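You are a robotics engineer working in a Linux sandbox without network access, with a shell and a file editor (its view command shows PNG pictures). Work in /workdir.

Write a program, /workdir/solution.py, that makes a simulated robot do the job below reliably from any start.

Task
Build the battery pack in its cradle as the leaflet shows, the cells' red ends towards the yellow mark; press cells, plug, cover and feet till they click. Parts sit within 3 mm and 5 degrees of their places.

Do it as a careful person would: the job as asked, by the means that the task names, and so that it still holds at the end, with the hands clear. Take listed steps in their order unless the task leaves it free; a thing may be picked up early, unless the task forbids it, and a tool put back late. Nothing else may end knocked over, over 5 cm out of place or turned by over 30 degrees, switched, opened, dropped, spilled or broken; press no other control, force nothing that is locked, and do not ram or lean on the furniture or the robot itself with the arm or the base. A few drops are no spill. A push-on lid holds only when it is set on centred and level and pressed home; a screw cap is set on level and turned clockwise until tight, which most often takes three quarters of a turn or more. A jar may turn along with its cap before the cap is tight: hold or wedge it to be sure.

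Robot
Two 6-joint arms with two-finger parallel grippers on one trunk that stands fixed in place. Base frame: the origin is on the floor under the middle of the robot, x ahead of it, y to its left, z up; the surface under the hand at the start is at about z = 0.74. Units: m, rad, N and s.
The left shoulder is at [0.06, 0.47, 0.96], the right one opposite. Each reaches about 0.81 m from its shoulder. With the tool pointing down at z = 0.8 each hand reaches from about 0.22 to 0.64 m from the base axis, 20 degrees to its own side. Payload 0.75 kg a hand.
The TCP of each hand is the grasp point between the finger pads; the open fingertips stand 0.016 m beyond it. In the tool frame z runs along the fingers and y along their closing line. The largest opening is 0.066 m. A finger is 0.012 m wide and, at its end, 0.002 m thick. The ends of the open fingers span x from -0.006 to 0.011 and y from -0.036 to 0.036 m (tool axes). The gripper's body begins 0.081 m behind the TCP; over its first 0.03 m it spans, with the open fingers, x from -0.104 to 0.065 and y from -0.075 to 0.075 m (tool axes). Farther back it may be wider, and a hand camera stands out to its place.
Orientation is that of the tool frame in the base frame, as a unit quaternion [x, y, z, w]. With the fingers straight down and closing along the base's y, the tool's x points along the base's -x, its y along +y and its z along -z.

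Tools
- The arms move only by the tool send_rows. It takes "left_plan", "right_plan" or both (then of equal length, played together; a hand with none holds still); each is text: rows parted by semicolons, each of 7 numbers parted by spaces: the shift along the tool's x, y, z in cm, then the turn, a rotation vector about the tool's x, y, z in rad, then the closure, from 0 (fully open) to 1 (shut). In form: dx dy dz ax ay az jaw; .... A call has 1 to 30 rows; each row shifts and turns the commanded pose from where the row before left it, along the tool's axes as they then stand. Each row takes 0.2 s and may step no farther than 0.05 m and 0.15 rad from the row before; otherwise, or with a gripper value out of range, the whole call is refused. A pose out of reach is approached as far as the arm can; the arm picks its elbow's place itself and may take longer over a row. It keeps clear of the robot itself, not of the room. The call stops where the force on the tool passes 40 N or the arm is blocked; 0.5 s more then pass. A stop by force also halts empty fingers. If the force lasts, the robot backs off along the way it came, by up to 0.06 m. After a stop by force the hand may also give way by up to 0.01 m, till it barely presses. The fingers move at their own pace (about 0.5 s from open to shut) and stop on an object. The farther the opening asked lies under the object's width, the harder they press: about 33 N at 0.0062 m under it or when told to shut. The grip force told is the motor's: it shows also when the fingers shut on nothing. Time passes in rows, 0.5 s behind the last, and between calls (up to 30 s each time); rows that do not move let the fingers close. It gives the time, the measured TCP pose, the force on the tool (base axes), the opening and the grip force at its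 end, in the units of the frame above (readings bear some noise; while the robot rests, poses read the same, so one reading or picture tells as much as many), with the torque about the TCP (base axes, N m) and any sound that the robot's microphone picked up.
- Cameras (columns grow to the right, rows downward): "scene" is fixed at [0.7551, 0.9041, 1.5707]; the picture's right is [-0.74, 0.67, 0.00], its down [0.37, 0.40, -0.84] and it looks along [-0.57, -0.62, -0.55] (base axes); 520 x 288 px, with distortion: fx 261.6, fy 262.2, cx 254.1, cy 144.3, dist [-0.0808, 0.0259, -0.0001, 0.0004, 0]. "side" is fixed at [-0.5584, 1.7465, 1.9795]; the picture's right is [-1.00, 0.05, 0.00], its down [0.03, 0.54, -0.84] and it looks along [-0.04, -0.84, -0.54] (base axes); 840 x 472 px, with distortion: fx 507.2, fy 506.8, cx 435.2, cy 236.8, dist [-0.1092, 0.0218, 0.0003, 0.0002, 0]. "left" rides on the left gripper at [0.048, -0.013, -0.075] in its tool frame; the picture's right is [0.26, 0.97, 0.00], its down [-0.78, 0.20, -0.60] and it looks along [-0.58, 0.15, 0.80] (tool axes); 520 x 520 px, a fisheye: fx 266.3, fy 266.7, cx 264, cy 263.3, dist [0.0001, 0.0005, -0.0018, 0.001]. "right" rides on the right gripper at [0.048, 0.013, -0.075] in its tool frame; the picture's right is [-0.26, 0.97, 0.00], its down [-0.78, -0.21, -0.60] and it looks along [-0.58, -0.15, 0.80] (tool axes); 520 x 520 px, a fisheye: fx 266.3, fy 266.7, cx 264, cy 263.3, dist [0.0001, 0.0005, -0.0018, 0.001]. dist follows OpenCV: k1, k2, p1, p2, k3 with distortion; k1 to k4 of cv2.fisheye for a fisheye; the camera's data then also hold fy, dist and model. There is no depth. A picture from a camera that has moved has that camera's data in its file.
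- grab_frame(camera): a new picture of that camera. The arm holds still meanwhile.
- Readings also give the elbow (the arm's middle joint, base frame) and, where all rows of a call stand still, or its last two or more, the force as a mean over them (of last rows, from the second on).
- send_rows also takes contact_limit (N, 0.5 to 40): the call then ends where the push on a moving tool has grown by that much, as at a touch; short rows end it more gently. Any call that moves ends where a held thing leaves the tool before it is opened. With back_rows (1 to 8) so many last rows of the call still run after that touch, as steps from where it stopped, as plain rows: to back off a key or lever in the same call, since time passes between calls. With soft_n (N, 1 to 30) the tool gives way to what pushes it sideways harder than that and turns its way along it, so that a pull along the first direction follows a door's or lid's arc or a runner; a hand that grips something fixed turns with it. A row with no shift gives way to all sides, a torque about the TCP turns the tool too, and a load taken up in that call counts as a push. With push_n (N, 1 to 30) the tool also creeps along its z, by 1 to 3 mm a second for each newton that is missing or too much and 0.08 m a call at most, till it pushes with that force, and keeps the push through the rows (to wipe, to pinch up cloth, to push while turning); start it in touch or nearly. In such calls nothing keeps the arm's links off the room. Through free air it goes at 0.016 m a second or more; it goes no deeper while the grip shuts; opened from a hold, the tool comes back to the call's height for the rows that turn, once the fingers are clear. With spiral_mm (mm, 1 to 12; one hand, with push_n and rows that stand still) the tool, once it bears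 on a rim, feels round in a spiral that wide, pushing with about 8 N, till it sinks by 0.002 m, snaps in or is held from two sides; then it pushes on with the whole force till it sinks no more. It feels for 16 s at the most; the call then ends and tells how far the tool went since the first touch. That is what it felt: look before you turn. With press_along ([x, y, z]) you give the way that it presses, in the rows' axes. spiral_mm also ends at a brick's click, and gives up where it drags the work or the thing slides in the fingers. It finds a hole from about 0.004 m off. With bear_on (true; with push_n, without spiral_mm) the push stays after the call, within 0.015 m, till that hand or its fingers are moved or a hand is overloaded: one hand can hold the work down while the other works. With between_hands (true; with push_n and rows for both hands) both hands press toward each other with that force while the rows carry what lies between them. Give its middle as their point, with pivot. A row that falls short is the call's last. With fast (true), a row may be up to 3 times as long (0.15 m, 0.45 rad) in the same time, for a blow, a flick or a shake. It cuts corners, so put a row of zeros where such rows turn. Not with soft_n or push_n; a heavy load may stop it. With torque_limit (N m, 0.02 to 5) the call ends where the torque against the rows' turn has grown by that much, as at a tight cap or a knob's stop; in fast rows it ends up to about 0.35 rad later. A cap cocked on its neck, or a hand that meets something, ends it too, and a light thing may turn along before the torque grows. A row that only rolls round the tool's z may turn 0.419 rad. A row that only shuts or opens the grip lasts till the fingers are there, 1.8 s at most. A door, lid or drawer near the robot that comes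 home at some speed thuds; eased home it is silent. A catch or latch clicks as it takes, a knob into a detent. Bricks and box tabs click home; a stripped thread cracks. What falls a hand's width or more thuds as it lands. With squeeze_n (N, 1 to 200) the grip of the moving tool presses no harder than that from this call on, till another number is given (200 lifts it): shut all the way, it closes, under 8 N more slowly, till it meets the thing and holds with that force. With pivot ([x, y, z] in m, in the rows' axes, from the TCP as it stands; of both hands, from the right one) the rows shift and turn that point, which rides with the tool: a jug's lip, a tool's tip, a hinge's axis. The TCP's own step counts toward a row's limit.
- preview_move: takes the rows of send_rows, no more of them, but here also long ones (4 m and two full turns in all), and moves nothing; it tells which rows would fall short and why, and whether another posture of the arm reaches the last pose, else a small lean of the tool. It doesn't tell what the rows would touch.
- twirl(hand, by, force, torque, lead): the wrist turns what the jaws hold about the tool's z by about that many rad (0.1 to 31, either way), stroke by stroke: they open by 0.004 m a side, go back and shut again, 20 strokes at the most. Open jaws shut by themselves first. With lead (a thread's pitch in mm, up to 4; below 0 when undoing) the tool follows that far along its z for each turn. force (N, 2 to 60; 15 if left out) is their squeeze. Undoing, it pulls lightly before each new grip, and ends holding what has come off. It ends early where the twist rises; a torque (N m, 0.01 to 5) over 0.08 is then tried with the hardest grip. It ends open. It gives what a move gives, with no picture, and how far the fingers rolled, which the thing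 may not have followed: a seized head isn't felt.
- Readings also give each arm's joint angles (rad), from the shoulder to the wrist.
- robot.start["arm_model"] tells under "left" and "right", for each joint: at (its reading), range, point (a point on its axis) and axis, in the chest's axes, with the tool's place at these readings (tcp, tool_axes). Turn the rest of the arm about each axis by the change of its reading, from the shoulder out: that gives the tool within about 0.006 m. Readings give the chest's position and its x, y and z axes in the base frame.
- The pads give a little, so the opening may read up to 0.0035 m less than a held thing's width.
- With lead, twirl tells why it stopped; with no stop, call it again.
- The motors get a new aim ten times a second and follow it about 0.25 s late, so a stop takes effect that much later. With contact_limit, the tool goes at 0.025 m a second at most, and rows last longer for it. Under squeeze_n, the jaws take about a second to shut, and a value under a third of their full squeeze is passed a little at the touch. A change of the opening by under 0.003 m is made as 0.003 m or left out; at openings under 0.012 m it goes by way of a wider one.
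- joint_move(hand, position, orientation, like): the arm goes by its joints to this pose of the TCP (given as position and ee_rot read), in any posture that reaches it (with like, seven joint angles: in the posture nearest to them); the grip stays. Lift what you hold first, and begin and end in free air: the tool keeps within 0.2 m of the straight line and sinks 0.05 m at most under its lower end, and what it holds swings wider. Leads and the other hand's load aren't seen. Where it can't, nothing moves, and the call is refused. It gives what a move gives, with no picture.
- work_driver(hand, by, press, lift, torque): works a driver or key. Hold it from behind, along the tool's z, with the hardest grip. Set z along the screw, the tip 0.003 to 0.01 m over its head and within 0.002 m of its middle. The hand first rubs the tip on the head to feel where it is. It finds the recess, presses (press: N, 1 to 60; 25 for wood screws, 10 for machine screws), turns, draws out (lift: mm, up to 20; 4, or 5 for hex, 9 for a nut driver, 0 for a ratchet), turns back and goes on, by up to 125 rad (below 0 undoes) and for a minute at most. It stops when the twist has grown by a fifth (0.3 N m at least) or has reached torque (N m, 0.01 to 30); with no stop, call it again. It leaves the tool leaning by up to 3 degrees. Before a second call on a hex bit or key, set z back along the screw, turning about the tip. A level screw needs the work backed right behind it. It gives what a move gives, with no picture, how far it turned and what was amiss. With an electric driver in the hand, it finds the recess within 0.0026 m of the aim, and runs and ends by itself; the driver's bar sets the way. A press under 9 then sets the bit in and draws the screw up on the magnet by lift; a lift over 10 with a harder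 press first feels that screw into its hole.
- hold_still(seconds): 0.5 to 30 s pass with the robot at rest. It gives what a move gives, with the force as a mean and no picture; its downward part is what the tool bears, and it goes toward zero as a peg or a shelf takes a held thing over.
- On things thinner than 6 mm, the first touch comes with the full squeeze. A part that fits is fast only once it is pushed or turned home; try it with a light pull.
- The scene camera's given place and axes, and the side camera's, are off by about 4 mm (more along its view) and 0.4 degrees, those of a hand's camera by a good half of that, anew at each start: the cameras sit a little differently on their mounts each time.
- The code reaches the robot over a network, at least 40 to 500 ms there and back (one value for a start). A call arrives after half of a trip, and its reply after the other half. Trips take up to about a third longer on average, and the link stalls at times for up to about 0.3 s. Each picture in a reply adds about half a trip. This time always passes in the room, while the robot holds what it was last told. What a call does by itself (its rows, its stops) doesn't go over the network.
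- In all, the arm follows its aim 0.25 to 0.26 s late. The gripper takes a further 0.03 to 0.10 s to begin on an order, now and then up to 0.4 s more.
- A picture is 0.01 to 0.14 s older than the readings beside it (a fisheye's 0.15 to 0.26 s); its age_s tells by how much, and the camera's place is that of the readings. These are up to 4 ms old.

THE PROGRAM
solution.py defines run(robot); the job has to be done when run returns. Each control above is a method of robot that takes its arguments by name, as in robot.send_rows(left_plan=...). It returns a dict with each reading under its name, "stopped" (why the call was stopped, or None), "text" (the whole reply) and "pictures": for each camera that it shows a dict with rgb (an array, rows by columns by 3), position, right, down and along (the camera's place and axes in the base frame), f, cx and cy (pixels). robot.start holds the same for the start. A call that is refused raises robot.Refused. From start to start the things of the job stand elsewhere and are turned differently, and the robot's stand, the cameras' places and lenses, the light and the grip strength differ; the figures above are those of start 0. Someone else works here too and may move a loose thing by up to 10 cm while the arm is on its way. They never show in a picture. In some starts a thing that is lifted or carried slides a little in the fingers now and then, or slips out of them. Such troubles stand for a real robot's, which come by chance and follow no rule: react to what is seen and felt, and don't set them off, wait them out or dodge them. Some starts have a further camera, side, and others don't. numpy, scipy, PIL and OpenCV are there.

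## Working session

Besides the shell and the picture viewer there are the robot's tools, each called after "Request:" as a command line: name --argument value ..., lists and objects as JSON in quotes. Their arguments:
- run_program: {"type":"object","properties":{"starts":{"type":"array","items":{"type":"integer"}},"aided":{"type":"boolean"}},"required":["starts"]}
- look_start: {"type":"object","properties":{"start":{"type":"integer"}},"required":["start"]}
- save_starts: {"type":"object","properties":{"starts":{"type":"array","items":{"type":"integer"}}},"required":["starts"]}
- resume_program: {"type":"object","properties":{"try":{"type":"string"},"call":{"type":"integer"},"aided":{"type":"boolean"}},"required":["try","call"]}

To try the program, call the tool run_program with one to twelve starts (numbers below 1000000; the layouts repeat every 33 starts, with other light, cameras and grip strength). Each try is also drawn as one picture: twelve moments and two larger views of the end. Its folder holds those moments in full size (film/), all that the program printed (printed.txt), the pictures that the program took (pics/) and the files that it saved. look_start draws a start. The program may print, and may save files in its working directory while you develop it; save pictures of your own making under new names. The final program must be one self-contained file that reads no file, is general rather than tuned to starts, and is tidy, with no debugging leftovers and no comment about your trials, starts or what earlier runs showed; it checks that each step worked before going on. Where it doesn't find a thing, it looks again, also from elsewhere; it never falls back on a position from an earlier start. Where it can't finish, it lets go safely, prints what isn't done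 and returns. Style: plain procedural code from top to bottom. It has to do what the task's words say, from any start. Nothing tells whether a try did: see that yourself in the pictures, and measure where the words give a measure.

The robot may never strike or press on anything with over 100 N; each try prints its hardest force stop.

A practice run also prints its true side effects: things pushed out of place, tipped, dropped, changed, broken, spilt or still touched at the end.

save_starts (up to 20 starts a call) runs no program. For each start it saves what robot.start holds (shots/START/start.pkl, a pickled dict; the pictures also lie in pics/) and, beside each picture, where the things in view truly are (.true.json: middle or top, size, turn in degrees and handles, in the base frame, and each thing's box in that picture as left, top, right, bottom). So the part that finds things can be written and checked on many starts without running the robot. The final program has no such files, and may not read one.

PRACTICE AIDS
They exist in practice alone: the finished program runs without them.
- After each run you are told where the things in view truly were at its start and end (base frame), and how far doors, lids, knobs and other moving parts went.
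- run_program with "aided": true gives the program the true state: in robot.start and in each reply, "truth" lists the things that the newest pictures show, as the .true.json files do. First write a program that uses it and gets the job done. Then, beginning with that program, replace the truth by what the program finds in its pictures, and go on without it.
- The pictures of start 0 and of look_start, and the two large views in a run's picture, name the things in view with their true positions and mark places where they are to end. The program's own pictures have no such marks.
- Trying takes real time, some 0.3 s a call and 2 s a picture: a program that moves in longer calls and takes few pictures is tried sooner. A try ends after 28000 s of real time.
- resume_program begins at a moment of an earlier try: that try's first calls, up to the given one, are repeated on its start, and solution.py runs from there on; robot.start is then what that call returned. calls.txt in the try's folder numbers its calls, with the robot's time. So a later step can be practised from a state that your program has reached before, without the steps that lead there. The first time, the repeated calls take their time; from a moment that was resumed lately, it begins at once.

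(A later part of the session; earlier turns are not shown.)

```bash
cd /workdir; cat tput.py; ls runs | awk -F_ '{print $1}' | uniq -c | tr '\n' ' '; python3 - <<'E'
import re,glob
for f in sorted(glob.glob('runs/02[4-9]*/notes.txt')+glob.glob('runs/030*/notes.txt')):
    L=open(f).read().split('\n'); 
    blk=[]; kind=None
    for l in L:
        if ' PLAN ' in l: blk=[l]; kind=l.split()[2]
        else: blk.append(l)
        if ' PUT cell' in l:
            txt='\n'.join(blk)
            if 'spiral' in txt or 'TIPS' in txt or 'False' in l or 'LOWER False' in txt or 'offset' in txt:
                print('==',f.split('/')[1], blk[0][:70])
                for b in blk:
                    if re.search('TAKE|push|LOWER|TIPS|offset|PUT|STOP',b): print('     ',re.sub(r'\s+',' ',b.split(']',1)[1])[:70],end=';')
                print()
E
```

```text
"""python3 tput.py kind RUN...: every attempt at lowering"""
import re,glob,sys,numpy as np
rows=[]
for f in sorted(sum((glob.glob(f'runs/{r}_*/notes.txt') for r in sys.argv[2:]),[])):
    if '024_start23' in f: continue
    plan=None
    for l in open(f):
        l=l.split('] ',1)[1].strip()
        num=lambda s,k=0:[float(x) for x in re.findall(r'\[(.*?)\]',s)[k].split()]
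        if l.startswith('PLAN'):
            w=l.split(); plan=dict(run=f.split('/')[1].replace('start',''),lean=int(w[8]),cost=float(w[5]),hand=w[2][0],to=num(l,1),k=0) if w[1]==sys.argv[1] and len(w)>8 and w[3]!='spot' else None; P=[]
        elif plan is None: continue
        elif l.startswith('TAKE True'): v=num(l); plan['along']=(v[0]+v[3])/2
        elif l.startswith('settle'): st=num(l)
        elif l.startswith('push'): P.append((l.split()[1],num(l)))
        elif l.startswith('LOWER'): rows.append(dict(plan,P=P,res=l[6],st=st)); P=[]; plan['k']+=1
for r in sorted(rows,key=lambda r:r['lean']):
    print(r['run'],r['k'],r['hand'],r['lean'],round(r['along']),r['res'],'|',' '.join(f"{a[0]}:{v[0]:.1f},{v[1]:.1f},{v[2]:.1f}" for a,v in r['P'][:3]))
      1 002       1 005       1 006       1 007       2 008       3 009       8 010       1 011       2 012       1 013       1 014       3 015       1 016       9 017       2 018      10 019       1 020      10 021       1 023      10 024       1 025       1 026       1 027       1 028      10 029      12 030 == 024_start23 [350|42] PLAN cell left seat1 cost 0.4 lean 11 18 from [385.5 147.8 74
       TAKE True [ 3.6 0.2 -4.4 -5.2 0.2 -4.9];       push 3 [0.5 0.2 6.5] 6.4;       push 8 [0.5 0.4 4.8] 11.0;       push 14 [0.6 0.6 2.7] 20.5;       LOWER True clicks 1;       offset [ 2.5 0.5 5. -0. -4.1 -0. ] 85 1.00;       PUT cell True;
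== 024_start23 [381|48] PLAN cell left seat0 cost 0.2 lean 11 9 from [560.5 141.1 751
       TAKE True [ 1.9 0.1 -2.6 -6.8 0.2 -0.9];       push 3 [0.7 0.1 6.6] 8.5;       push 8 [0.7 0.2 6.1] 13.5;       push 14 [0.9 0.5 5.9] 20.6;       push 20 [0.8 0.4 5.8] 24.2;       push spiral [ 2.7 2.5 10.7] 0;       push 3 [1.7 0.7 3.8] 3.9;       push 8 [1.8 1.4 2.8] 10.2;       push 14 [ 1.6 1.1 -0.8] 7.7;       LOWER True clicks 1;       offset [ 1.5 0.3 -1.5 0. 1.1 -1.2] 52 0.61;       PUT cell True;
== 024_start23 [437|54] PLAN cell right seat0 cost 0.3 lean 1 7 from [ 376.4 -351.   
       TAKE True [ 7.4 0.1 -3.8 16.1 0.1 -2.4];       push 3 [0.3 0.2 9.4] 14.4;       push 8 [0.3 0.3 9.2] 22.5;       push spiral [ 2.1 -1.3 8.6] 0;       push 3 [ 2. -1.2 8.2] 13.9;       push 8 [ 1.9 -0.8 8.1] 19.7;       LOWER False clicks 0;       push 3 [ 0.6 -1.3 8.7] 15.0;       push 8 [ 0.4 -1.3 8.8] 17.0;       push spiral [-1.3 -2. 8. ] 0;       push 3 [-1.3 -2. 8. ] 13.3;       push 8 [-1.5 -2. 8. ] 14.4;       LOWER False clicks 0;       push 3 [-1.2 0.9 8.9] 9.8;       push 8 [-1.2 1.1 8.9] 13.7;       push spiral [-3.5 4.4 12.1] 0;       push 3 [-2.6 3.7 8.6] 5.1;       push 8 [-2.3 3.7 8.4] 11.2;       LOWER False clicks 0;       push 3 [-1.1 1.3 9.3] 8.1;       push 8 [-1.3 1.3 9. ] 14.1;       push spiral [-2.4 3.8 8.9] 0;       push 3 [-2.3 3.6 8.2] 6.7;       push 8 [-2.3 3.6 8.1] 8.9;       LOWER False clicks 0;       push 2.0 [ 285.5 -132. -7.1] 7.3;       PUT cell False;
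== 024_start23 [610|67] PLAN cell right seat0 cost 0.3 lean 1 7 from [ 377.3 -351.4  
       TAKE True [ 6.5 -0.1 -3.9 15.3 0.1 -2.5];       push 3 [-1.8 1.5 9.2] 9.9;       push 8 [-1.8 1.5 8.8] 14.4;       push spiral [-3.5 0.3 6.1] 0;       push 3 [-3.1 0.1 2.7] 8.2;       push 8 [-3.2 0.4 2.3] 15.8;       push 14 [-3.2 0.4 2. ] 19.7;       push 20 [-3.1 0.3 2.1] 16.4;       LOWER False clicks 0;       push 3 [ 13.9 -12.8 11.2] 7.0;       push 8 [ 14. -12.9 11. ] 13.0;       push spiral [ 14.5 -15.3 10.8] 0;       push 3 [ 14.8 -15.9 9. ] 6.4;       push 8 [ 15. -15.8 8.9] 9.6;       LOWER False clicks 0;       push 3 [ 20.9 -16.5 9.6] 6.8;       push 8 [ 20.8 -16.1 9.2] 15.5;       push spiral [ 20.1 -16.5 9.5] 0;       push 3 [ 19.4 -15.8 9.3] 12.5;       push 8 [ 19.2 -15.7 9.3] 17.1;       LOWER False clicks 0;       push 3 [ 23.4 -20.5 12.3] 10.7;       push 8 [ 23.1 -19.8 11.9] 14.6;       push spiral [ 21.5 -17.2 9.6] 0;       push 3 [ 20.3 -16.2 9.6] 8.0;       push 8 [ 20.1 -15.8 9.4] 15.7;       LOWER False clicks 0;       push 2.0 [ 285.2 -135.5 -9.5] 8.2;       PUT cell False;
== 024_start23 [806|80] PLAN cell right seat0 cost 0.3 lean 1 7 from [ 379.4 -351.4  
       TAKE True [ 6.2 0.1 -3.9 14.9 0.2 -2.4];       push 3 [-0.7 -1.5 8.3] 5.9;       push 8 [-0.8 -1.4 7.5] 12.1;       push 14 [-0.7 -1.4 7.3] 19.9;       push 20 [-0.7 -1.4 7.2] 25.6;       push spiral [-1.2 0.1 -1.9] 0;       LOWER True clicks 1;       offset [-1.1 0.5 2.4 0. 0.6 0.1] 75 0.88;       PUT cell True;
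== 024_start23 [854|86] PLAN cell right seat2 cost 0.9 lean 12 0 from [ 647.1 -286.5 
       TAKE True [ 7.2 0.2 -4.2 15.9 0.1 -2.7];       push 3 [-1. -0.5 6.3] 7.4;       push 8 [-0.4 -2.1 0.3] 9.5;       LOWER True clicks 1;       offset [-0.1 -0.4 0.8 0. 1.6 -0.3] 79 0.93;       PUT cell True;
== 024_start23 [886|92] PLAN cell left seat1 cost 2.5 lean 14 18 from [298.    7.6 74
       TAKE True [-14.4 -0. -4.6 -6.5 -0.1 -0.6];       push 3 [0.4 0.1 6.8] 9.1;       push 8 [0.6 0.3 6.5] 18.7;       push 14 [0.4 0.5 6.1] 23.1;       push 20 [0.3 0.3 4.7] 25.6;       push spiral [ 2.4 -1.3 2.6] 0;       push 3 [ 2.3 -1.2 2.4] 11.3;       push 8 [ 2.1 -1.2 2.3] 14.9;       push 14 [ 1.9 -1.4 2.1] 16.3;       push 20 [ 1.6 -1.4 2.5] 17.7;       LOWER True clicks 0;       offset [ 3.3 -3.2 3.6 0.1 4.6 -2.9] 39 0.46;       push 4 [ 3.9 2.1 16.3] 8.9;       push 10 [-0. 0.9 4.6] 10.6;       push 16 [-0.6 6.1 1. ] 18.3;       STOP stopped in row 4 (left hand): the force on the tool passed its l;       push 21 [-0.9 9.6 -1.9] 0.3;       push 4 [-11. -3.7 5.5] 3.1;       push 10 [-14.1 -7.3 -6.5] 7.2;       push 16 [-13.8 -6.7 -7.5] 22.3;       push 21 [-13.7 -6.6 -7.5] 26.7;       push 26 [-13.7 -6.6 -7.5] 29.4;       push 4 [13.5 -3.3 -0.4] 3.4;       push 10 [15.4 -5.2 -6.5] 14.2;       push 16 [15.2 -4.9 -6.8] 24.9;       push 21 [15.2 -4.8 -6.7] 25.4;       push 26 [15.4 -4.7 -6.8] 33.1;       TIPS False;       PUT cell False;
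== 024_start24 [240|32] PLAN cell right seat2 cost 0.5 lean 12 18 from [359.1 -11.  7
       TAKE True [ 0.3 0.2 -2.5 9.1 0.3 -2.9];       push 3 [-0.5 -0.6 5.7] 9.1;       push 8 [-0.3 -1.9 1.3] 9.7;       LOWER True clicks 1;       offset [-0.3 -0.3 2. -0. 1.2 0.5] 85 1.00;       PUT cell True;
== 024_start24 [286|38] PLAN cell left seat0 cost 0.3 lean 5 15 from [403.5 132.3 749
       TAKE True [ 0.7 0.3 -3.9 -8.1 0.4 -3.4];       push 3 [1.1 0.9 6.3] 7.3;       push 8 [1.1 0.1 1.7] 10.0;       LOWER True clicks 1;       offset [ 0.6 -0.2 2.3 0. -0.6 -0. ] 85 1.00;       PUT cell True;
== 024_start24 [323|44] PLAN cell left seat0 cost 1.0 lean 19 27 from [418.6 276.3 75
       TAKE True [ 5.3 0.3 -2.6 -3.4 0.3 -4. ];       push 3 [1.4 1.1 6.7] 7.1;       push 8 [1.2 0.2 1.2] 10.1;       LOWER True clicks 1;       offset [ 0.5 -0.1 1.9 -0. -1.9 -0.3] 85 1.00;       PUT cell True;
== 024_start24 [370|50] PLAN cell right seat2 cost 1.7 lean 12 13 from [ 406.5 -344.2
       TAKE True [ 8.9 -0.1 -3.8 0.7 -0.2 -0.6];       push 3 [ 0.9 -0.7 5.8] 8.6;       push 8 [ 1.3 -1.5 1.2] 10.7;       LOWER True clicks 1;       offset [ 1.3 -0.5 2.4 0. -1.6 -0.3] 76 0.89;       PUT cell True;
== 024_start24 [410|56] PLAN cell right seat1 cost 11.1 lean 30 30 from [ 629.8 -196.
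       TAKE True [ 1.2 0.3 -1.3 9.5 0.2 -4.4];       push 3 [-0.3 0. 5.6] 8.8;       push 8 [-0.2 -1.1 1.2] 11.1;       LOWER True clicks 1;       offset [ 0.5 0.2 2.3 0. -1.2 0. ] 84 0.99;       PUT cell True;
== 024_start24 [496|67] PLAN cell left seat0 cost 1.1 lean 12 11 from [436.5 225.7 75
       TAKE True [-8.3 -0.1 -3. -0. -0.1 0.1];       push 3 [-0.6 1. 5.7] 7.4;       push 8 [-0.5 0.6 2.8] 12.3;       push 14 [-0.8 0.3 0.3] 18.0;       LOWER True clicks 1;       offset [-1.6 -0.4 2.5 -0. 1.5 -0.1] 74 0.87;       PUT cell True;
== 024_start25 [262|32] PLAN cell right seat2 cost 0.1 lean 0 0 from [ 480.  -391.7  
       TAKE True [ 0.6 0.3 -4.4 9.3 0.3 -2.9];       push 3 [-0.7 0.1 3.4] 7.8;       push 8 [-0.5 0.1 0.9] 11.4;       LOWER True clicks 1;       offset [-0.3 -0.5 1.6 -0. 3.5 -0.2] 72 0.85;       PUT cell True;
== 024_start25 [304|38] PLAN cell right seat1 cost 0.2 lean 7 9 from [ 631.2 -347.1  
       TAKE True [-0.6 0.3 -2.7 8.2 0.2 -2.2];       push 3 [-1.7 1.3 5.4] 5.2;       push 8 [-1.8 1.4 1. ] 13.1;       LOWER True clicks 1;       offset [-0.4 0. 1.7 -0. 0.8 0.5] 79 0.93;       PUT cell True;
== 024_start25 [353|44] PLAN cell left seat0 cost 0.3 lean 4 15 from [331.5  88.8 749
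       TAKE True [-0.9 0.4 -4.6 -9.7 0.5 -4.1];       push 3 [1.7 0.4 6.1] 7.7;       push 8 [ 1.3 -0.2 1.8] 10.9;       LOWER True clicks 1;       offset [ 0.8 -0.1 2.8 -0. -1.1 -0.8] 84 0.99;       PUT cell True;
== 024_start25 [399|50] PLAN cell left seat0 cost 1.2 lean 17 11 from [257.6  33.9 74
       TAKE True [-7.6 -0.3 -4.7 0.7 -0.3 -1.6];       push 3 [-0.6 0.3 5.9] 9.5;       push 8 [-0.7 -0.4 1.3] 11.2;       LOWER True clicks 1;       offset [-1.7 -0.3 3.2 -0. 0.9 -0.9] 74 0.87;       PUT cell True;
== 024_start25 [436|56] PLAN cell right seat1 cost 0.9 lean 13 6 from [ 587.2 -230.2 
       TAKE True [ 1.5 0.3 -4.5 10. 0.3 -2.1];       push 3 [-1.3 1.1 6.4] 8.1;       push 8 [-0.9 0.1 2.6] 11.1;       push 14 [-0.3 -0.1 -0.3] 17.6;       LOWER True clicks 1;       offset [-2.8 0.4 4.6 -0. 3.1 0.1] 72 0.85;       PUT cell True;
== 024_start25 [476|62] PLAN cell right seat0 cost 1.4 lean 17 11 from [569.3 -83.6 7
       TAKE True [ 3. -0.2 -1.3 -5.1 -0.2 2. ];       push 3 [-1.2 1. 6.7] 7.8;       push 8 [-0.6 0.1 1.2] 13.0;       LOWER True clicks 1;       offset [-3.1 -0.7 5. 0. 0.3 0.1] 60 0.71;       PUT cell True;
== 024_start26 [115|17] PLAN cell left seat1 cost 0.0 lean 0 0 from [422.7 344.9 748.
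       TAKE True [-5.6 -0. -3.8 3.1 -0. -2.4];       push 3 [-0. 0.7 4.4] 5.8;       push 8 [-0. 0.3 1.9] 11.2;       LOWER True clicks 1;       offset [-0.6 -0.4 2.9 0. -0.1 -0.3] 76 0.89;       PUT cell True;
== 024_start26 [149|23] PLAN cell left seat0 cost 0.2 lean 1 0 from [278.6  45.6 747.
       TAKE True [-13.8 0. -3.7 -5.1 -0. -2.3];       push 3 [0.6 1. 5.6] 7.9;       push 8 [0.4 0.2 1.1] 10.5;       LOWER True clicks 1;       offset [-1.2 -0.5 3. -0. -0.1 -0.4] 74 0.87;       PUT cell True;
== 024_start26 [206|39] PLAN cell left seat0 cost 0.5 lean 7 15 from [349.8 219.3 753
       TAKE True [16. -0.1 -4. 7.2 0.1 -3.6];       push 3 [1. 0.4 5.7] 6.3;       push 8 [ 0.5 -0.4 1.2] 10.2;       LOWER True clicks 1;       offset [ 0.8 -0.5 3.2 0. -1.5 -0.5] 76 0.89;       PUT cell True;
== 024_start26 [238|45] PLAN cell left seat1 cost 0.6 lean 0 0 from [372.4 264.5 750.
       TAKE True [-5.4 -0.1 -4.5 3.3 -0.1 -3.1];       push 3 [1.3 0.3 6.9] 6.3;       push 8 [ 0.8 -0.5 3.1] 8.0;       push 14 [ 0.8 -0.5 0.4] 16.7;       LOWER True clicks 1;       offset [-1.4 -0.4 2.9 0. 1.4 -0.2] 74 0.87;       PUT cell True;
== 024_start26 [268|51] PLAN cell right seat1 cost 4.1 lean 25 24 from [ 510.4 -244.8
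       TAKE True [-3.5 -0.1 -0.8 5. 0. -3.1];       push 3 [0.1 0.1 5.1] 7.2;       push 8 [ 0.6 -0.9 -0. ] 11.2;       LOWER True clicks 1;       offset [-0.1 -0.2 0.6 -0. -0.3 0.4] 85 1.00;       PUT cell True;
== 024_start26 [306|57] PLAN cell left seat0 cost 4.1 lean 21 24 from [ 342.6 -135.7 
       TAKE True [-15.3 -0. -4.3 -7.9 -0.1 0.4];       push 3 [0.4 2.2 5.9] 8.1;       push 8 [0.3 1.8 1. ] 9.8;       LOWER True clicks 1;       offset [-1.1 -0.3 2.9 0. -0.8 -0.6] 73 0.86;       PUT cell True;
== 024_start28 [263|42] PLAN cell left seat1 cost 0.0 lean 5 0 from [317.3 215.  753.
       TAKE True [-3.1 -0.2 -2.9 5.6 -0.2 -1.4];       push 3 [0.5 1.2 5.7] 8.5;       push 8 [ 0.1 -0.2 0.3] 9.8;       LOWER True clicks 1;       offset [-1. -0.4 2.4 -0. 1.1 -0.2] 75 0.88;       PUT cell True;
== 024_start28 [296|48] PLAN cell left seat0 cost 0.3 lean 4 6 from [612.3 344.2 748.
       TAKE True [ -4.9 0.2 -4.4 -13.4 0.2 -2.1];       push 3 [0.5 0.5 6.8] 9.3;       push 8 [0.5 0.1 2. ] 9.9;       LOWER True clicks 1;       offset [ 1.3 0.3 4. -0. -1.4 -0.9] 76 0.89;       PUT cell True;
== 024_start28 [331|54] PLAN cell left seat0 cost 0.6 lean 13 15 from [570.  177.7 74
       TAKE True [15. 0.2 -4. 6.2 0.3 -3.5];       push 3 [-0.6 -0.9 2. ] 4.4;       push 8 [-0.6 -0.9 0.4] 11.2;       LOWER True clicks 1;       offset [ 0.8 -0.1 3.2 -0. -2.3 -0.9] 76 0.89;       PUT cell True;
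== 024_start28 [372|60] PLAN cell left seat2 cost 1.3 lean 17 11 from [ 286.9 -123.9 
       TAKE True [ 0.3 -0.4 -5.1 8.5 -0.4 -1.9];       push 3 [0.2 0.3 6.1] 8.5;       push 8 [-0.4 -0.2 0.4] 10.5;       LOWER True clicks 1;       offset [-2. -0.4 3. -0. 2.2 -0.4] 74 0.87;       PUT cell True;
== 024_start28 [413|66] PLAN cell left seat1 cost 1.9 lean 16 11 from [583.6  84.8 74
       TAKE True [12.8 0.3 -4.8 4.6 0.3 -1.7];       push 3 [0.7 0.7 3.2] 5.8;       push 8 [0.7 0.6 0.4] 11.2;       LOWER True clicks 1;       offset [ 2.7 0.6 3.8 0. -2.9 0.1] 75 0.91;       PUT cell True;
== 024_start28 [502|77] PLAN cell left seat0 cost 1.5 lean 16 11 from [ 289.6 -118.2 
       TAKE True [ -7.3 0.4 -3.1 -15.6 0.3 0.1];       push 3 [1.2 1. 6.8] 7.2;       push 8 [ 0.7 -0.6 1.6] 9.5;       LOWER True clicks 1;       offset [ 1.7 0.2 4.3 -0. -2.6 -0.1] 74 0.87;       PUT cell True;
== 024_start29 [183|33] PLAN cell left seat1 cost 0.1 lean 0 7 from [360.4 222.9 751.
       TAKE True [ 4.6 0.1 -4.2 -4.1 -0. -2.7];       push 3 [ 0.3 -0.3 4.3] 5.3;       push 8 [ 0.4 -0.1 1.8] 11.0;       LOWER True clicks 1;       offset [ 1.1 -0.2 2.8 -0. -2.4 -0.1] 76 0.89;       PUT cell True;
== 024_start29 [260|49] PLAN cell left seat0 cost 0.1 lean 0 0 from [311.3  88.1 754.
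       TAKE True [-1.2 0.2 -2.6 -9.9 0.3 -1.1];       push 3 [1. 1.7 6.9] 8.0;       push 8 [0.5 0.7 1.9] 11.0;       LOWER True clicks 1;       offset [ 0.8 -0.1 2.3 -0. -2.2 -0.2] 76 0.89;       PUT cell True;
== 024_start29 [290|55] PLAN cell right seat0 cost 0.3 lean 10 13 from [ 420.1 -331.3
       TAKE True [-0.4 0.3 -4. 8.4 0.3 -4.4];       push 3 [-0.4 -0.7 5.9] 8.7;       push 8 [-0.1 -1.2 1.4] 10.1;       LOWER True clicks 1;       offset [-0.3 -0.3 2.8 0.1 1.4 -0. ] 85 1.00;       PUT cell True;
== 024_start29 [330|61] PLAN cell right seat2 cost 1.0 lean 12 11 from [ 320.9 -135.1
       TAKE True [ 9.3 -0.2 -3.6 1. -0.3 -0.4];       push 3 [-0.4 -0.8 3.7] 6.0;       push 8 [-0.3 -0.9 0.8] 12.7;       LOWER True clicks 1;       offset [ 2.2 -0.4 4.1 -0. -2.6 0.5] 76 0.89;       PUT cell True;
== 024_start29 [361|67] PLAN cell left seat0 cost 1.3 lean 16 11 from [553.3  95.6 75
       TAKE True [-1.2 0.3 -3.8 -9.4 0.3 -0.6];       push 3 [0.6 0.4 5.4] 6.9;       push 8 [0.5 0.1 1.2] 10.3;       LOWER True clicks 1;       offset [ 2.1 0.5 4.6 -0. -4.5 0. ] 76 0.89;       PUT cell True;
< truncated lines 91-152 >
... [15.4 3.1 7.1] 33.6;       TIPS True;       PUT cell True;
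== 029_start56 [1618|206] PLAN cell left seat0 cost 0.7 lean 12 0 from [558.4 142.8 7
       TAKE True [-9.3 -0.2 -5.3 -0.6 -0.3 -4. ];       push 3 [0.5 1.5 8.4] 11.2;       push 8 [-0.4 -0.2 1.1] 9.9;       push 14 [-0.1 0.1 0.6] 22.4;       push 20 [-0.1 0.1 0.2] 30.0;       LOWER True clicks 0;       offset [-0.4 -0.9 -2.6 -0. 1.7 -1.1] 76 0.89;       push 4 [ 2.1 -1.2 5.7] 6.5;       push 10 [ 2. -0.9 5.3] 18.2;       push 16 [2.5 1. 5.2] 26.1;       push 21 [2.3 5.4 4.8] 28.4;       push 26 [2.2 6.9 4.2] 31.5;       push 4 [-9.6 -2. 5.6] 5.5;       push 10 [-9.9 -0.5 4.8] 15.4;       push 16 [-15.4 -2.2 -12.3] 13.3;       push 21 [-15.4 -1.9 -12.6] 31.3;       push 26 [-15.4 -1.9 -12.6] 35.1;       push 4 [ 7.6 -1.8 4.5] 3.1;       push 10 [ 3.6 -5.7 -12. ] 6.0;       push 16 [ 3.6 -5.6 -12.3] 22.9;       push 21 [ 3.6 -5.5 -12.4] 28.8;       push 26 [ 3.7 -5.3 -12.5] 36.2;       TIPS False;       PUT cell False;
== 029_start56 [1744|221] PLAN cell left seat0 cost 0.6 lean 0 0 from [412.4 106.6 74
       TAKE True [-8.4 -0.2 -3.9 0.3 -0.2 -2.4];       push 3 [ 0.1 0.2 -0.2] 3.9;       push 8 [ 0. -0. -2.9] 12.2;       push 14 [ 0.1 0.3 -4.2] 20.1;       push 20 [ 0.4 0.5 -4.9] 23.9;       LOWER True clicks 0;       offset [ 0.8 0.6 -3.7 -0. 1.3 -0.6] 78 0.92;       push 4 [ 1.6 -1.8 5.4] 9.1;       push 10 [ 1.6 -1.5 5.5] 16.8;       push 16 [ 1.9 -1. 5.3] 25.3;       push 21 [ 1.9 -1.8 5.2] 28.0;       push 26 [ 2.1 -2.2 4.9] 34.2;       push 4 [-8.8 -0. 5.8] 1.9;       push 10 [-8.6 0.8 5.5] 16.9;       push 16 [-8.5 0.9 5.4] 21.2;       push 21 [-8.5 2. 5. ] 29.0;       STOP stopped in row 4 (left hand): the force on the tool passed its l;       push 26 [-8.4 3.1 5.5] 4.9;       push 4 [ 6.1 -3.7 5.3] 5.2;       push 10 [ 6.2 -3.8 4.7] 16.7;       push 16 [ 5.4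 -9.3 -2.5] 21.2;       push 21 [ 5.4 -8.2 -3.3] 29.5;       STOP stopped in row 4 (left hand): the force on the tool passed its l;       push 26 [ 5.7 -7.1 -2.7] 4.2;       TIPS False;       PUT cell False;
== 029_start56 [1865|236] PLAN cell left seat0 cost 4.6 lean 13 15 from [463.3  90.2 
       TAKE True [13.8 0.2 -3.3 5.3 0.2 -0.9];       push 3 [-1.1 0.2 0.1] 3.5;       push 8 [-1.7 0.1 -2.4] 12.7;       push 14 [-1.4 0.7 -3.2] 18.6;       push 20 [-1.5 1.9 -4.2] 23.9;       LOWER True clicks 0;       offset [-1.4 5.7 -3.2 -0. -0.4 0.1] 81 0.95;       PUT cell False;
== 029_start62 [342|44] PLAN cell right seat1 cost 0.3 lean 4 15 from [ 540.9 -301.5 
       TAKE True [ 0.2 -0. -4.3 9. -0.1 -3.7];       PUT cell False;
== 029_start62 [474|56] PLAN cell left seat0 cost 0.2 lean 8 9 from [320.6  70.9 755.
       TAKE True [-0.8 0.2 -2.8 -9.6 0.2 -2.3];       PUT cell False;
== 029_start62 [542|67] PLAN cell left seat0 cost 0.2 lean 2 0 from [427.5 148.5 749.
       TAKE True [-14.6 -0.3 -4.8 -5.8 -0.3 -3.5];       PUT cell False;
== 029_start65 [305|40] PLAN cell right seat1 cost 0.2 lean 5 9 from [405.3 -18.3 749
       TAKE True [-5.6 0.1 -5.2 3.2 0.1 -4.7];       PUT cell False;
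== 029_start65 [408|57] PLAN cell right seat1 cost 0.2 lean 0 14 from [ 348.  -286.3 
       TAKE True [-3.1 0.2 -3.9 5.6 0.2 -2.4];       PUT cell False;
== 029_start65 [508|74] PLAN cell left seat0 cost 0.3 lean 6 15 from [300.9 118.9 748
       TAKE True [-0.6 0.2 -4. -9.4 0.2 -3.5];       PUT cell False;
== 029_start70 [383|55] PLAN cell left seat0 cost 0.1 lean 0 0 from [316.2 225.3 750.
       TAKE True [-0.5 0.1 -3.4 -9.2 0.1 -2. ];       PUT cell False;
== 029_start70 [442|66] PLAN cell left seat0 cost 0.1 lean 0 0 from [421.1  72.8 749.
       TAKE True [ 0.1 0.3 -4. -8.6 0.3 -2.6];       PUT cell False;
== 029_start70 [496|77] PLAN cell left seat0 cost 6.2 lean 1 9 from [480.9 130.5 764.
       TAKE True [ 5.3 -0.1 -3.4 13.8 -0.1 -1. ];       PUT cell False;
== 029_start71 [453|55] PLAN cell right seat0 cost 0.6 lean 6 18 from [304.2  29.2 75
       TAKE True [-14.5 0.1 -3.3 -5.7 0.1 -3.7];       PUT cell False;
== 029_start71 [596|67] PLAN cell right seat2 cost 0.7 lean 0 0 from [ 328.6 -169.3  
       TAKE True [10.4 -0.2 -3.5 1.7 -0.2 -2. ];       PUT cell False;
== 029_start71 [660|78] PLAN cell right seat1 cost 0.8 lean 15 6 from [ 449.  -152.9 
       TAKE True [-3.1 -0. -3.3 5.4 0.1 -1.1];       PUT cell False;
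== 029_start72 [448|56] PLAN cell left seat0 cost 0.6 lean 0 0 from [286.  163.7 748.
       TAKE True [-0.1 0.6 -4.7 -8.8 0.6 -3.2];       PUT cell False;
== 029_start72 [636|89] PLAN cell left seat0 cost 6.2 lean 10 13 from [537.2 229.5 75
       TAKE True [ 3.7 -0.4 -2.2 12.1 -0.4 0.2];       PUT cell False;
== 029_start72 [698|100] PLAN cell left seat0 cost 2.4 lean 24 9 from [417.3 308.  75
       TAKE True [-15.2 -0.4 -6.1 -6.6 -0.3 -3.9];       PUT cell False;
== 029_start72 [765|111] PLAN cell left seat0 cost 2.1 lean 11 13 from [556.4 149.1 7
       TAKE True [ 5.3 -0.4 -3.1 13.5 -0.3 0.1];       push 3 [ 4.5 3. 18.7] 17.2;       push 8 [ 5. 3. 18.5] 20.4;       push spiral [ 2.1 -3.5 13.1] 0;       push 3 [ 2.1 -2.5 12.2] 15.1;       push 8 [ 2.1 -2.3 11.7] 21.1;       LOWER False clicks 0;       push 3 [ 4.1 2.7 11.5] 16.9;       push 8 [ 5.7 3.7 11.3] 21.8;       push spiral [ 2.8 3. 10.5] 0;       push 3 [ 4.3 4.3 10.3] 15.4;       push 8 [ 5. 5.3 10. ] 21.4;       LOWER False clicks 0;       push 3 [ 3.3 2.1 13.8] 13.9;       push 8 [ 3.9 2.4 13.8] 20.2;       push spiral [ 5.7 4.3 14.1] 0;       push 3 [ 6.9 4.4 13.1] 14.5;       push 8 [ 7.7 5. 13.3] 19.9;       LOWER False clicks 0;       push 3 [ 2.2 3.5 16.3] 16.5;       push 8 [ 2.4 3.9 16. ] 24.2;       push spiral [ 1. 0.8 15.5] 0;       push 3 [ 1.2 1.5 15.2] 18.7;       push 8 [ 1.4 1.7 15.1] 21.8;       LOWER False clicks 0;       push 2.0 [-146.1 79.8 -6.6] 8.8;       PUT cell False;
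== 029_start72 [935|124] PLAN cell left seat0 cost 2.1 lean 10 13 from [559.1 148.5 7
       TAKE True [ 7. -0.3 -4.3 15.3 -0.3 -1.2];       push 3 [ 3.1 3.5 12.3] 8.2;       push 8 [ 3.9 4.6 11.5] 11.5;       push spiral [1.5 3.7 4.3] 0;       push 3 [2. 4.3 3.8] 7.4;       push 8 [2.3 4.5 3.4] 14.7;       push 14 [2.2 4.5 2.7] 17.2;       LOWER True clicks 1;       PUT cell True;
== 029_start72 [976|130] PLAN cell right seat0 cost 5.5 lean 26 18 from [581.4 -49.7 
       TAKE True [-2.5 -0.1 -5.9 5.8 -0.1 -2.8];       push 3 [-1. 2.5 9.7] 4.8;       push 8 [1.5 0.2 1.9] 7.0;       push 14 [1.6 0.4 0.8] 17.5;       push 20 [ 1.4 0.9 -0.6] 23.9;       LOWER True clicks 0;       offset [ 2. -1.6 1.6 -0. 7.6 0.1] 80 0.94;       push 4 [4. 2.8 9.3] 14.5;       push 10 [4.1 6.4 8.5] 17.7;       push 16 [4. 8.3 8.1] 22.4;       STOP stopped in row 4 (right hand): the force on the tool passed its ;       push 21 [ 11.1 4. -12.1] 0.5;       push 4 [-8.3 -0.8 7.2] 3.0;       push 10 [ -2.9 -6.5 -12.1] 1.7;       push 16 [ -3. -6.2 -12.8] 22.5;       push 21 [ -3.2 -6.2 -12.8] 27.5;       push 26 [ -3.3 -6. -13. ] 37.3;       push 4 [17.8 -2.7 -1.3] 2.2;       push 10 [ 20.2 -5.5 -12.6] 10.6;       push 16 [ 20. -5.3 -12.9] 25.4;       push 21 [ 20. -5.4 -13.1] 28.6;       push 26 [ 20. -5.2 -13.2] 35.5;       TIPS False;       PUT cell False;
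== 029_start72 [1113|145] PLAN cell right seat0 cost 5.1 lean 29 18 from [392.3  10.7
       TAKE True [13.9 -0.1 -5.1 6.2 0. -0.9];       push 3 [ 1.4 -0. 1.4] 5.0;       push 8 [0.4 0.3 0.3] 15.5;       push 14 [0.2 0.5 0. ] 21.2;       push 20 [ 0.2 0.6 -0.7] 25.2;       LOWER True clicks 0;       offset [-1.4 0.5 1.4 -0. 1.2 -1.1] 70 0.82;       push 4 [ 5.7 -0.3 9.2] 10.5;       push 10 [ 5.5 -0.1 8.7] 20.6;       push 16 [5.3 0.5 8.7] 26.4;       push 21 [5.3 0.3 8.5] 29.6;       STOP stopped in row 4 (right hand): the force on the tool passed its ;       push 26 [5.8 0.9 9.9] 1.2;       push 4 [-5.9 -2.7 9.7] 13.3;       push 10 [-6.2 -2.4 9.4] 20.5;       push 16 [-6.3 -2. 9.3] 27.2;       push 21 [-6.6 -2. 9.1] 34.9;       STOP stopped in row 4 (right hand): the force on the tool passed its ;       push 26 [-3.1 -8.3 -4.8] -3.1;       push 4 [13.5 3.1 20.2] 2.9;       push 10 [16.1 0.4 11.3] 2.8;       push 16 [18.2 -1.8 4.8] 14.8;       push 21 [18.7 -3.5 4.5] 20.5;       push 26 [18.7 -4.8 3.9] 28.1;       TIPS False;       PUT cell False;
== 029_start72 [1310|170] PLAN cell right seat0 cost 1.7 lean 12 0 from [439.4 -60.3 
       TAKE True [ 4. 0.1 2.1 12.7 0. 3.4];       push 3 [-3.2 4.1 16. ] 8.3;       push 8 [-3.7 4.6 15.8] 11.9;       push spiral [-4.4 4.9 15.5] 0;       push 3 [-4.4 5.9 15. ] 19.6;       push 8 [-4.6 6.4 14.9] 23.6;       LOWER False clicks 0;       push 3 [-2.8 8.4 14.3] 19.2;       push 8 [-3.7 12.1 12.5] 20.8;       push spiral [-2.8 11.4 4.2] 0;       push 3 [ 5.5 12. 6.8] 20.4;       push 8 [ 5.5 13. 6.5] 25.5;       push 14 [ 5.3 16.7 5.9] 31.5;       push 20 [ 6. 19.2 5. ] 30.5;       LOWER False clicks 0;       PUT cell False;
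== 029_start72 [1444|185] PLAN cell right seat0 cost 0.8 lean 0 0 from [405.1 -53.3 7
       TAKE True [14.7 0.1 -2.7 6. 0.1 -1.3];       push 3 [ 1.1 -1.7 0.3] 4.5;       push 8 [ 0.9 -1.3 -0.4] 13.9;       push 14 [ 0.8 -0.6 -1.8] 19.4;       push 20 [ 1.6 -1.2 -5.5] 20.9;       LOWER True clicks 0;       offset [ 1.6 -2.2 -0.5 -0.1 2.8 -0.2] 76 0.89;       push 4 [ 5.1 -0.7 5.9] 11.1;       push 10 [4.8 1.1 5.6] 19.0;       push 16 [4.6 1.4 5.4] 26.0;       push 21 [4.4 1.7 5.2] 30.0;       push 26 [4.3 1.9 4.9] 35.1;       push 4 [-7.7 -0.3 6.9] 7.2;       push 10 [-7.8 0.8 6.4] 17.7;       push 16 [-8.2 2.8 5.7] 25.7;       push 21 [-8.1 3.1 5.5] 32.4;       STOP stopped in row 4 (right hand): the force on the tool passed its ;       push 26 [-7.6 4.2 7.5] 1.1;       push 4 [17.3 -2.6 5.3] 5.2;       push 10 [17. -2.2 4.8] 17.9;       push 16 [16.7 -2. 4.5] 26.4;       push 21 [16.2 -1.7 4.3] 33.1;       STOP stopped in row 4 (right hand): the force on the tool passed its ;       push 26 [16.5 -1.5 5.5] -0.2;       TIPS False;       PUT cell False;
== 029_start72 [1537|191] PLAN cell right seat0 cost 13.4 lean 18 18 from [470.9 -67.
       TAKE True [ 6.7 -0.1 -3.1 15.5 0.1 -3.5];       push 3 [ 0.3 -2.2 -0.6] 6.0;       push 8 [ 0.4 -1.7 -1.5] 15.2;       push 14 [ 0.3 -1.6 -1.8] 20.5;       push 20 [ 0.3 -1.6 -2.4] 26.1;       LOWER True clicks 0;       offset [ 0.5 -4.9 -0.7 -0. 3. 0.3] 85 1.00;       PUT cell False;
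== 029_start72 [1568|197] PLAN cell right seat0 cost 14.4 lean 19 18 from [468.3 -66.
       TAKE True [ 1. -0.1 -2.3 9.8 0. -2.7];       push 3 [-0.5 0.1 1.3] 5.5;       push 8 [ 0. 0.1 -1.4] 13.2;       push 14 [-0.1 0.4 -1.7] 20.5;       push 20 [-0.5 -0.9 -3. ] 23.9;       LOWER True clicks 0;       offset [-2.2 -3.1 -0.2 -0.2 4.8 5.7] 84 0.99;       PUT cell False;
== 029_start75 [275|39] PLAN cell left seat0 cost 0.1 lean 0 0 from [547.7 303.  748.
       TAKE True [ -1.6 0.2 -3.6 -10.3 0.2 -2.1];       PUT cell False;
== 029_start75 [410|62] PLAN cell left seat1 cost 1.0 lean 13 6 from [602.4 170.4 748
       TAKE True [ 6.7 -0.4 -5.6 15.2 -0.3 -3.2];       PUT cell False;
== 029_start75 [466|73] PLAN cell left seat1 cost 21.8 lean 12 6 from [426.4 112.2 76
       TAKE True [-1. 0.1 -4.4 7.5 -0. -2. ];       PUT cell False;
== 029_start77 [559|72] PLAN cell right seat1 cost 2.1 lean 14 13 from [ 616.7 -435.6
       TAKE True [13.6 -0. -3.2 5.3 -0. -0.1];       PUT cell False;
== 029_start77 [734|102] PLAN cell left seat0 cost 2.3 lean 11 13 from [372.6 149.1 7
       TAKE True [-14.2 0.1 -4.4 -6. 0. -1.3];       PUT cell False;
== 029_start77 [790|113] PLAN cell left seat0 cost 2.3 lean 11 13 from [480.9  42.7 7
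       TAKE True [-14. -0.2 -3.4 -5.8 -0.2 -0.3];       PUT cell False;
== 029_start78 [406|53] PLAN cell right seat0 cost 0.1 lean 0 0 from [ 542.6 -316.   
       TAKE True [-0.1 0.3 -5.2 8.6 0.2 -3.8];       PUT cell False;
== 029_start78 [478|64] PLAN cell right seat0 cost 21.4 lean 6 6 from [466.8 -70.7 76
       TAKE True [-2.9 0.1 -3.4 5.9 0.1 -2.9];       PUT cell False;
== 029_start78 [538|75] PLAN cell right seat0 cost 21.5 lean 7 6 from [467.6 -70.5 76
       TAKE True [-3.3 0.1 -4. 5.5 0.1 -3.5];       PUT cell False;
== 029_start79 [783|85] PLAN cell right seat2 cost 0.8 lean 0 0 from [ 419.3 -345.5  
       TAKE True [ 5.4 0.1 -4.5 14.1 0.2 -3.1];       PUT cell False;
== 029_start79 [851|96] PLAN cell right seat1 cost 1.6 lean 0 13 from [ 526.6 -126.7 
       TAKE True [ 8.6 0. -2.4 0.3 -0. 0.7];       PUT cell False;
== 029_start79 [912|107] PLAN cell right seat2 cost 14.0 lean 42 27 from [526.4 -89.2
       TAKE True [ 5.8 -0. -1.1 14.3 0. -3.5];       PUT cell False;
== 030_start101 [474|62] PLAN cell right seat0 cost 1.6 lean 13 9 from [ 281.6 -269.8 
       TAKE True [15.7 -0.1 -4.5 7.2 -0.1 -2.2];       push 3 [-0.1 3.2 8.7] 1.9;       push 8 [-0.3 3.3 8.3] 11.9;       push spiral [ 0.2 -0.1 0.2] 0;       LOWER True clicks 1;       PUT cell True;
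== 030_start102 [628|70] PLAN cell right seat0 cost 1.0 lean 13 6 from [376.8  76.7 74
       TAKE True [ 7.8 -0.2 -4.5 -0.7 -0.2 -2.2];       push 3 [-0.8 2.4 8.6] 9.6;       push 8 [-1. 2.1 7.7] 16.5;       push 14 [-0.4 0.7 2.9] 19.8;       push 20 [-0.6 0.9 1.9] 23.9;       LOWER True clicks 0;       offset [-3.5 0.7 8.3 0.1 3.3 -2.7] 76 0.89;       PUT cell False;
== 030_start106 [701|88] PLAN cell right seat0 cost 2.9 lean 23 24 from [ 675.4 -361.6
       TAKE True [-6.8 0.3 -4.2 1.7 0.3 -6.4];       push 3 [-0.3 -0.3 7.3] 4.3;       push 8 [-1. 0.4 6.5] 11.9;       push 14 [-1. 0.5 6.4] 17.9;       push 20 [-1.3 0.7 5.7] 23.8;       push spiral [-3.4 1.6 5.8] 0;       push 3 [-3.4 1.5 5.7] 8.1;       push 8 [-3.6 1.6 5.1] 13.7;       push 14 [-3.5 1.5 5. ] 16.0;       push 20 [-3.5 1.5 4.8] 19.9;       LOWER False clicks 0;       push 3 [-0.3 -4.6 9.6] 10.0;       push 8 [-0.6 -4.4 8.6] 13.1;       push spiral [-1.3 -4.5 7.4] 0;       push 3 [-1.8 -3.6 6.3] 10.1;       LOWER True clicks 1;       PUT cell True;
== 030_start107 [502|67] PLAN cell right seat0 cost 1.4 lean 17 11 from [ 327.3 -196.3
       TAKE True [15.5 -0. -4.4 7.3 -0.2 -1.2];       push 3 [0.1 1.2 5.7] 7.7;       push 8 [0.4 1. 3.8] 12.0;       push 14 [ 0.4 0.9 -0.7] 17.9;       push 20 [ 1.3 0.7 -4.9] 22.6;       LOWER True clicks 0;       offset [-1. 1.8 -2.4 0. 0.4 -0.5] 38 0.45;       push 4 [-2.2 0.9 14.5] 13.1;       push 10 [-2.2 1.1 14.4] 18.7;       push 16 [-2.2 1.5 14.3] 24.3;       push 4 [-7. 1.6 18.2] 11.0;       push 10 [-7. 1.7 18.4] 15.1;       push 16 [-7.1 1.8 18.1] 24.7;       push 4 [10.2 -0.1 12.4] 12.6;       push 10 [10.1 -0.1 12.3] 18.3;       push 16 [10. -0.1 12.1] 24.8;       TIPS False;       PUT cell False;
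== 030_start110 [566|76] PLAN cell right seat0 cost 7.1 lean 29 27 from [ 408.  -159.9
       TAKE True [ 5.2 0.3 -2. 13.7 0.2 -4.2];       push 3 [0.8 3.9 7.3] 6.3;       push 8 [0.5 3.3 6.1] 13.0;       push 14 [1.1 1.5 2.9] 19.7;       push 20 [1.1 1.5 2.7] 27.8;       LOWER True clicks 0;       offset [ 0.3 0.2 5.2 -0. -0.8 -0.1] 85 1.00;       push 4 [ 5.5 1.6 11.7] 6.6;       TIPS True;       PUT cell True;
```

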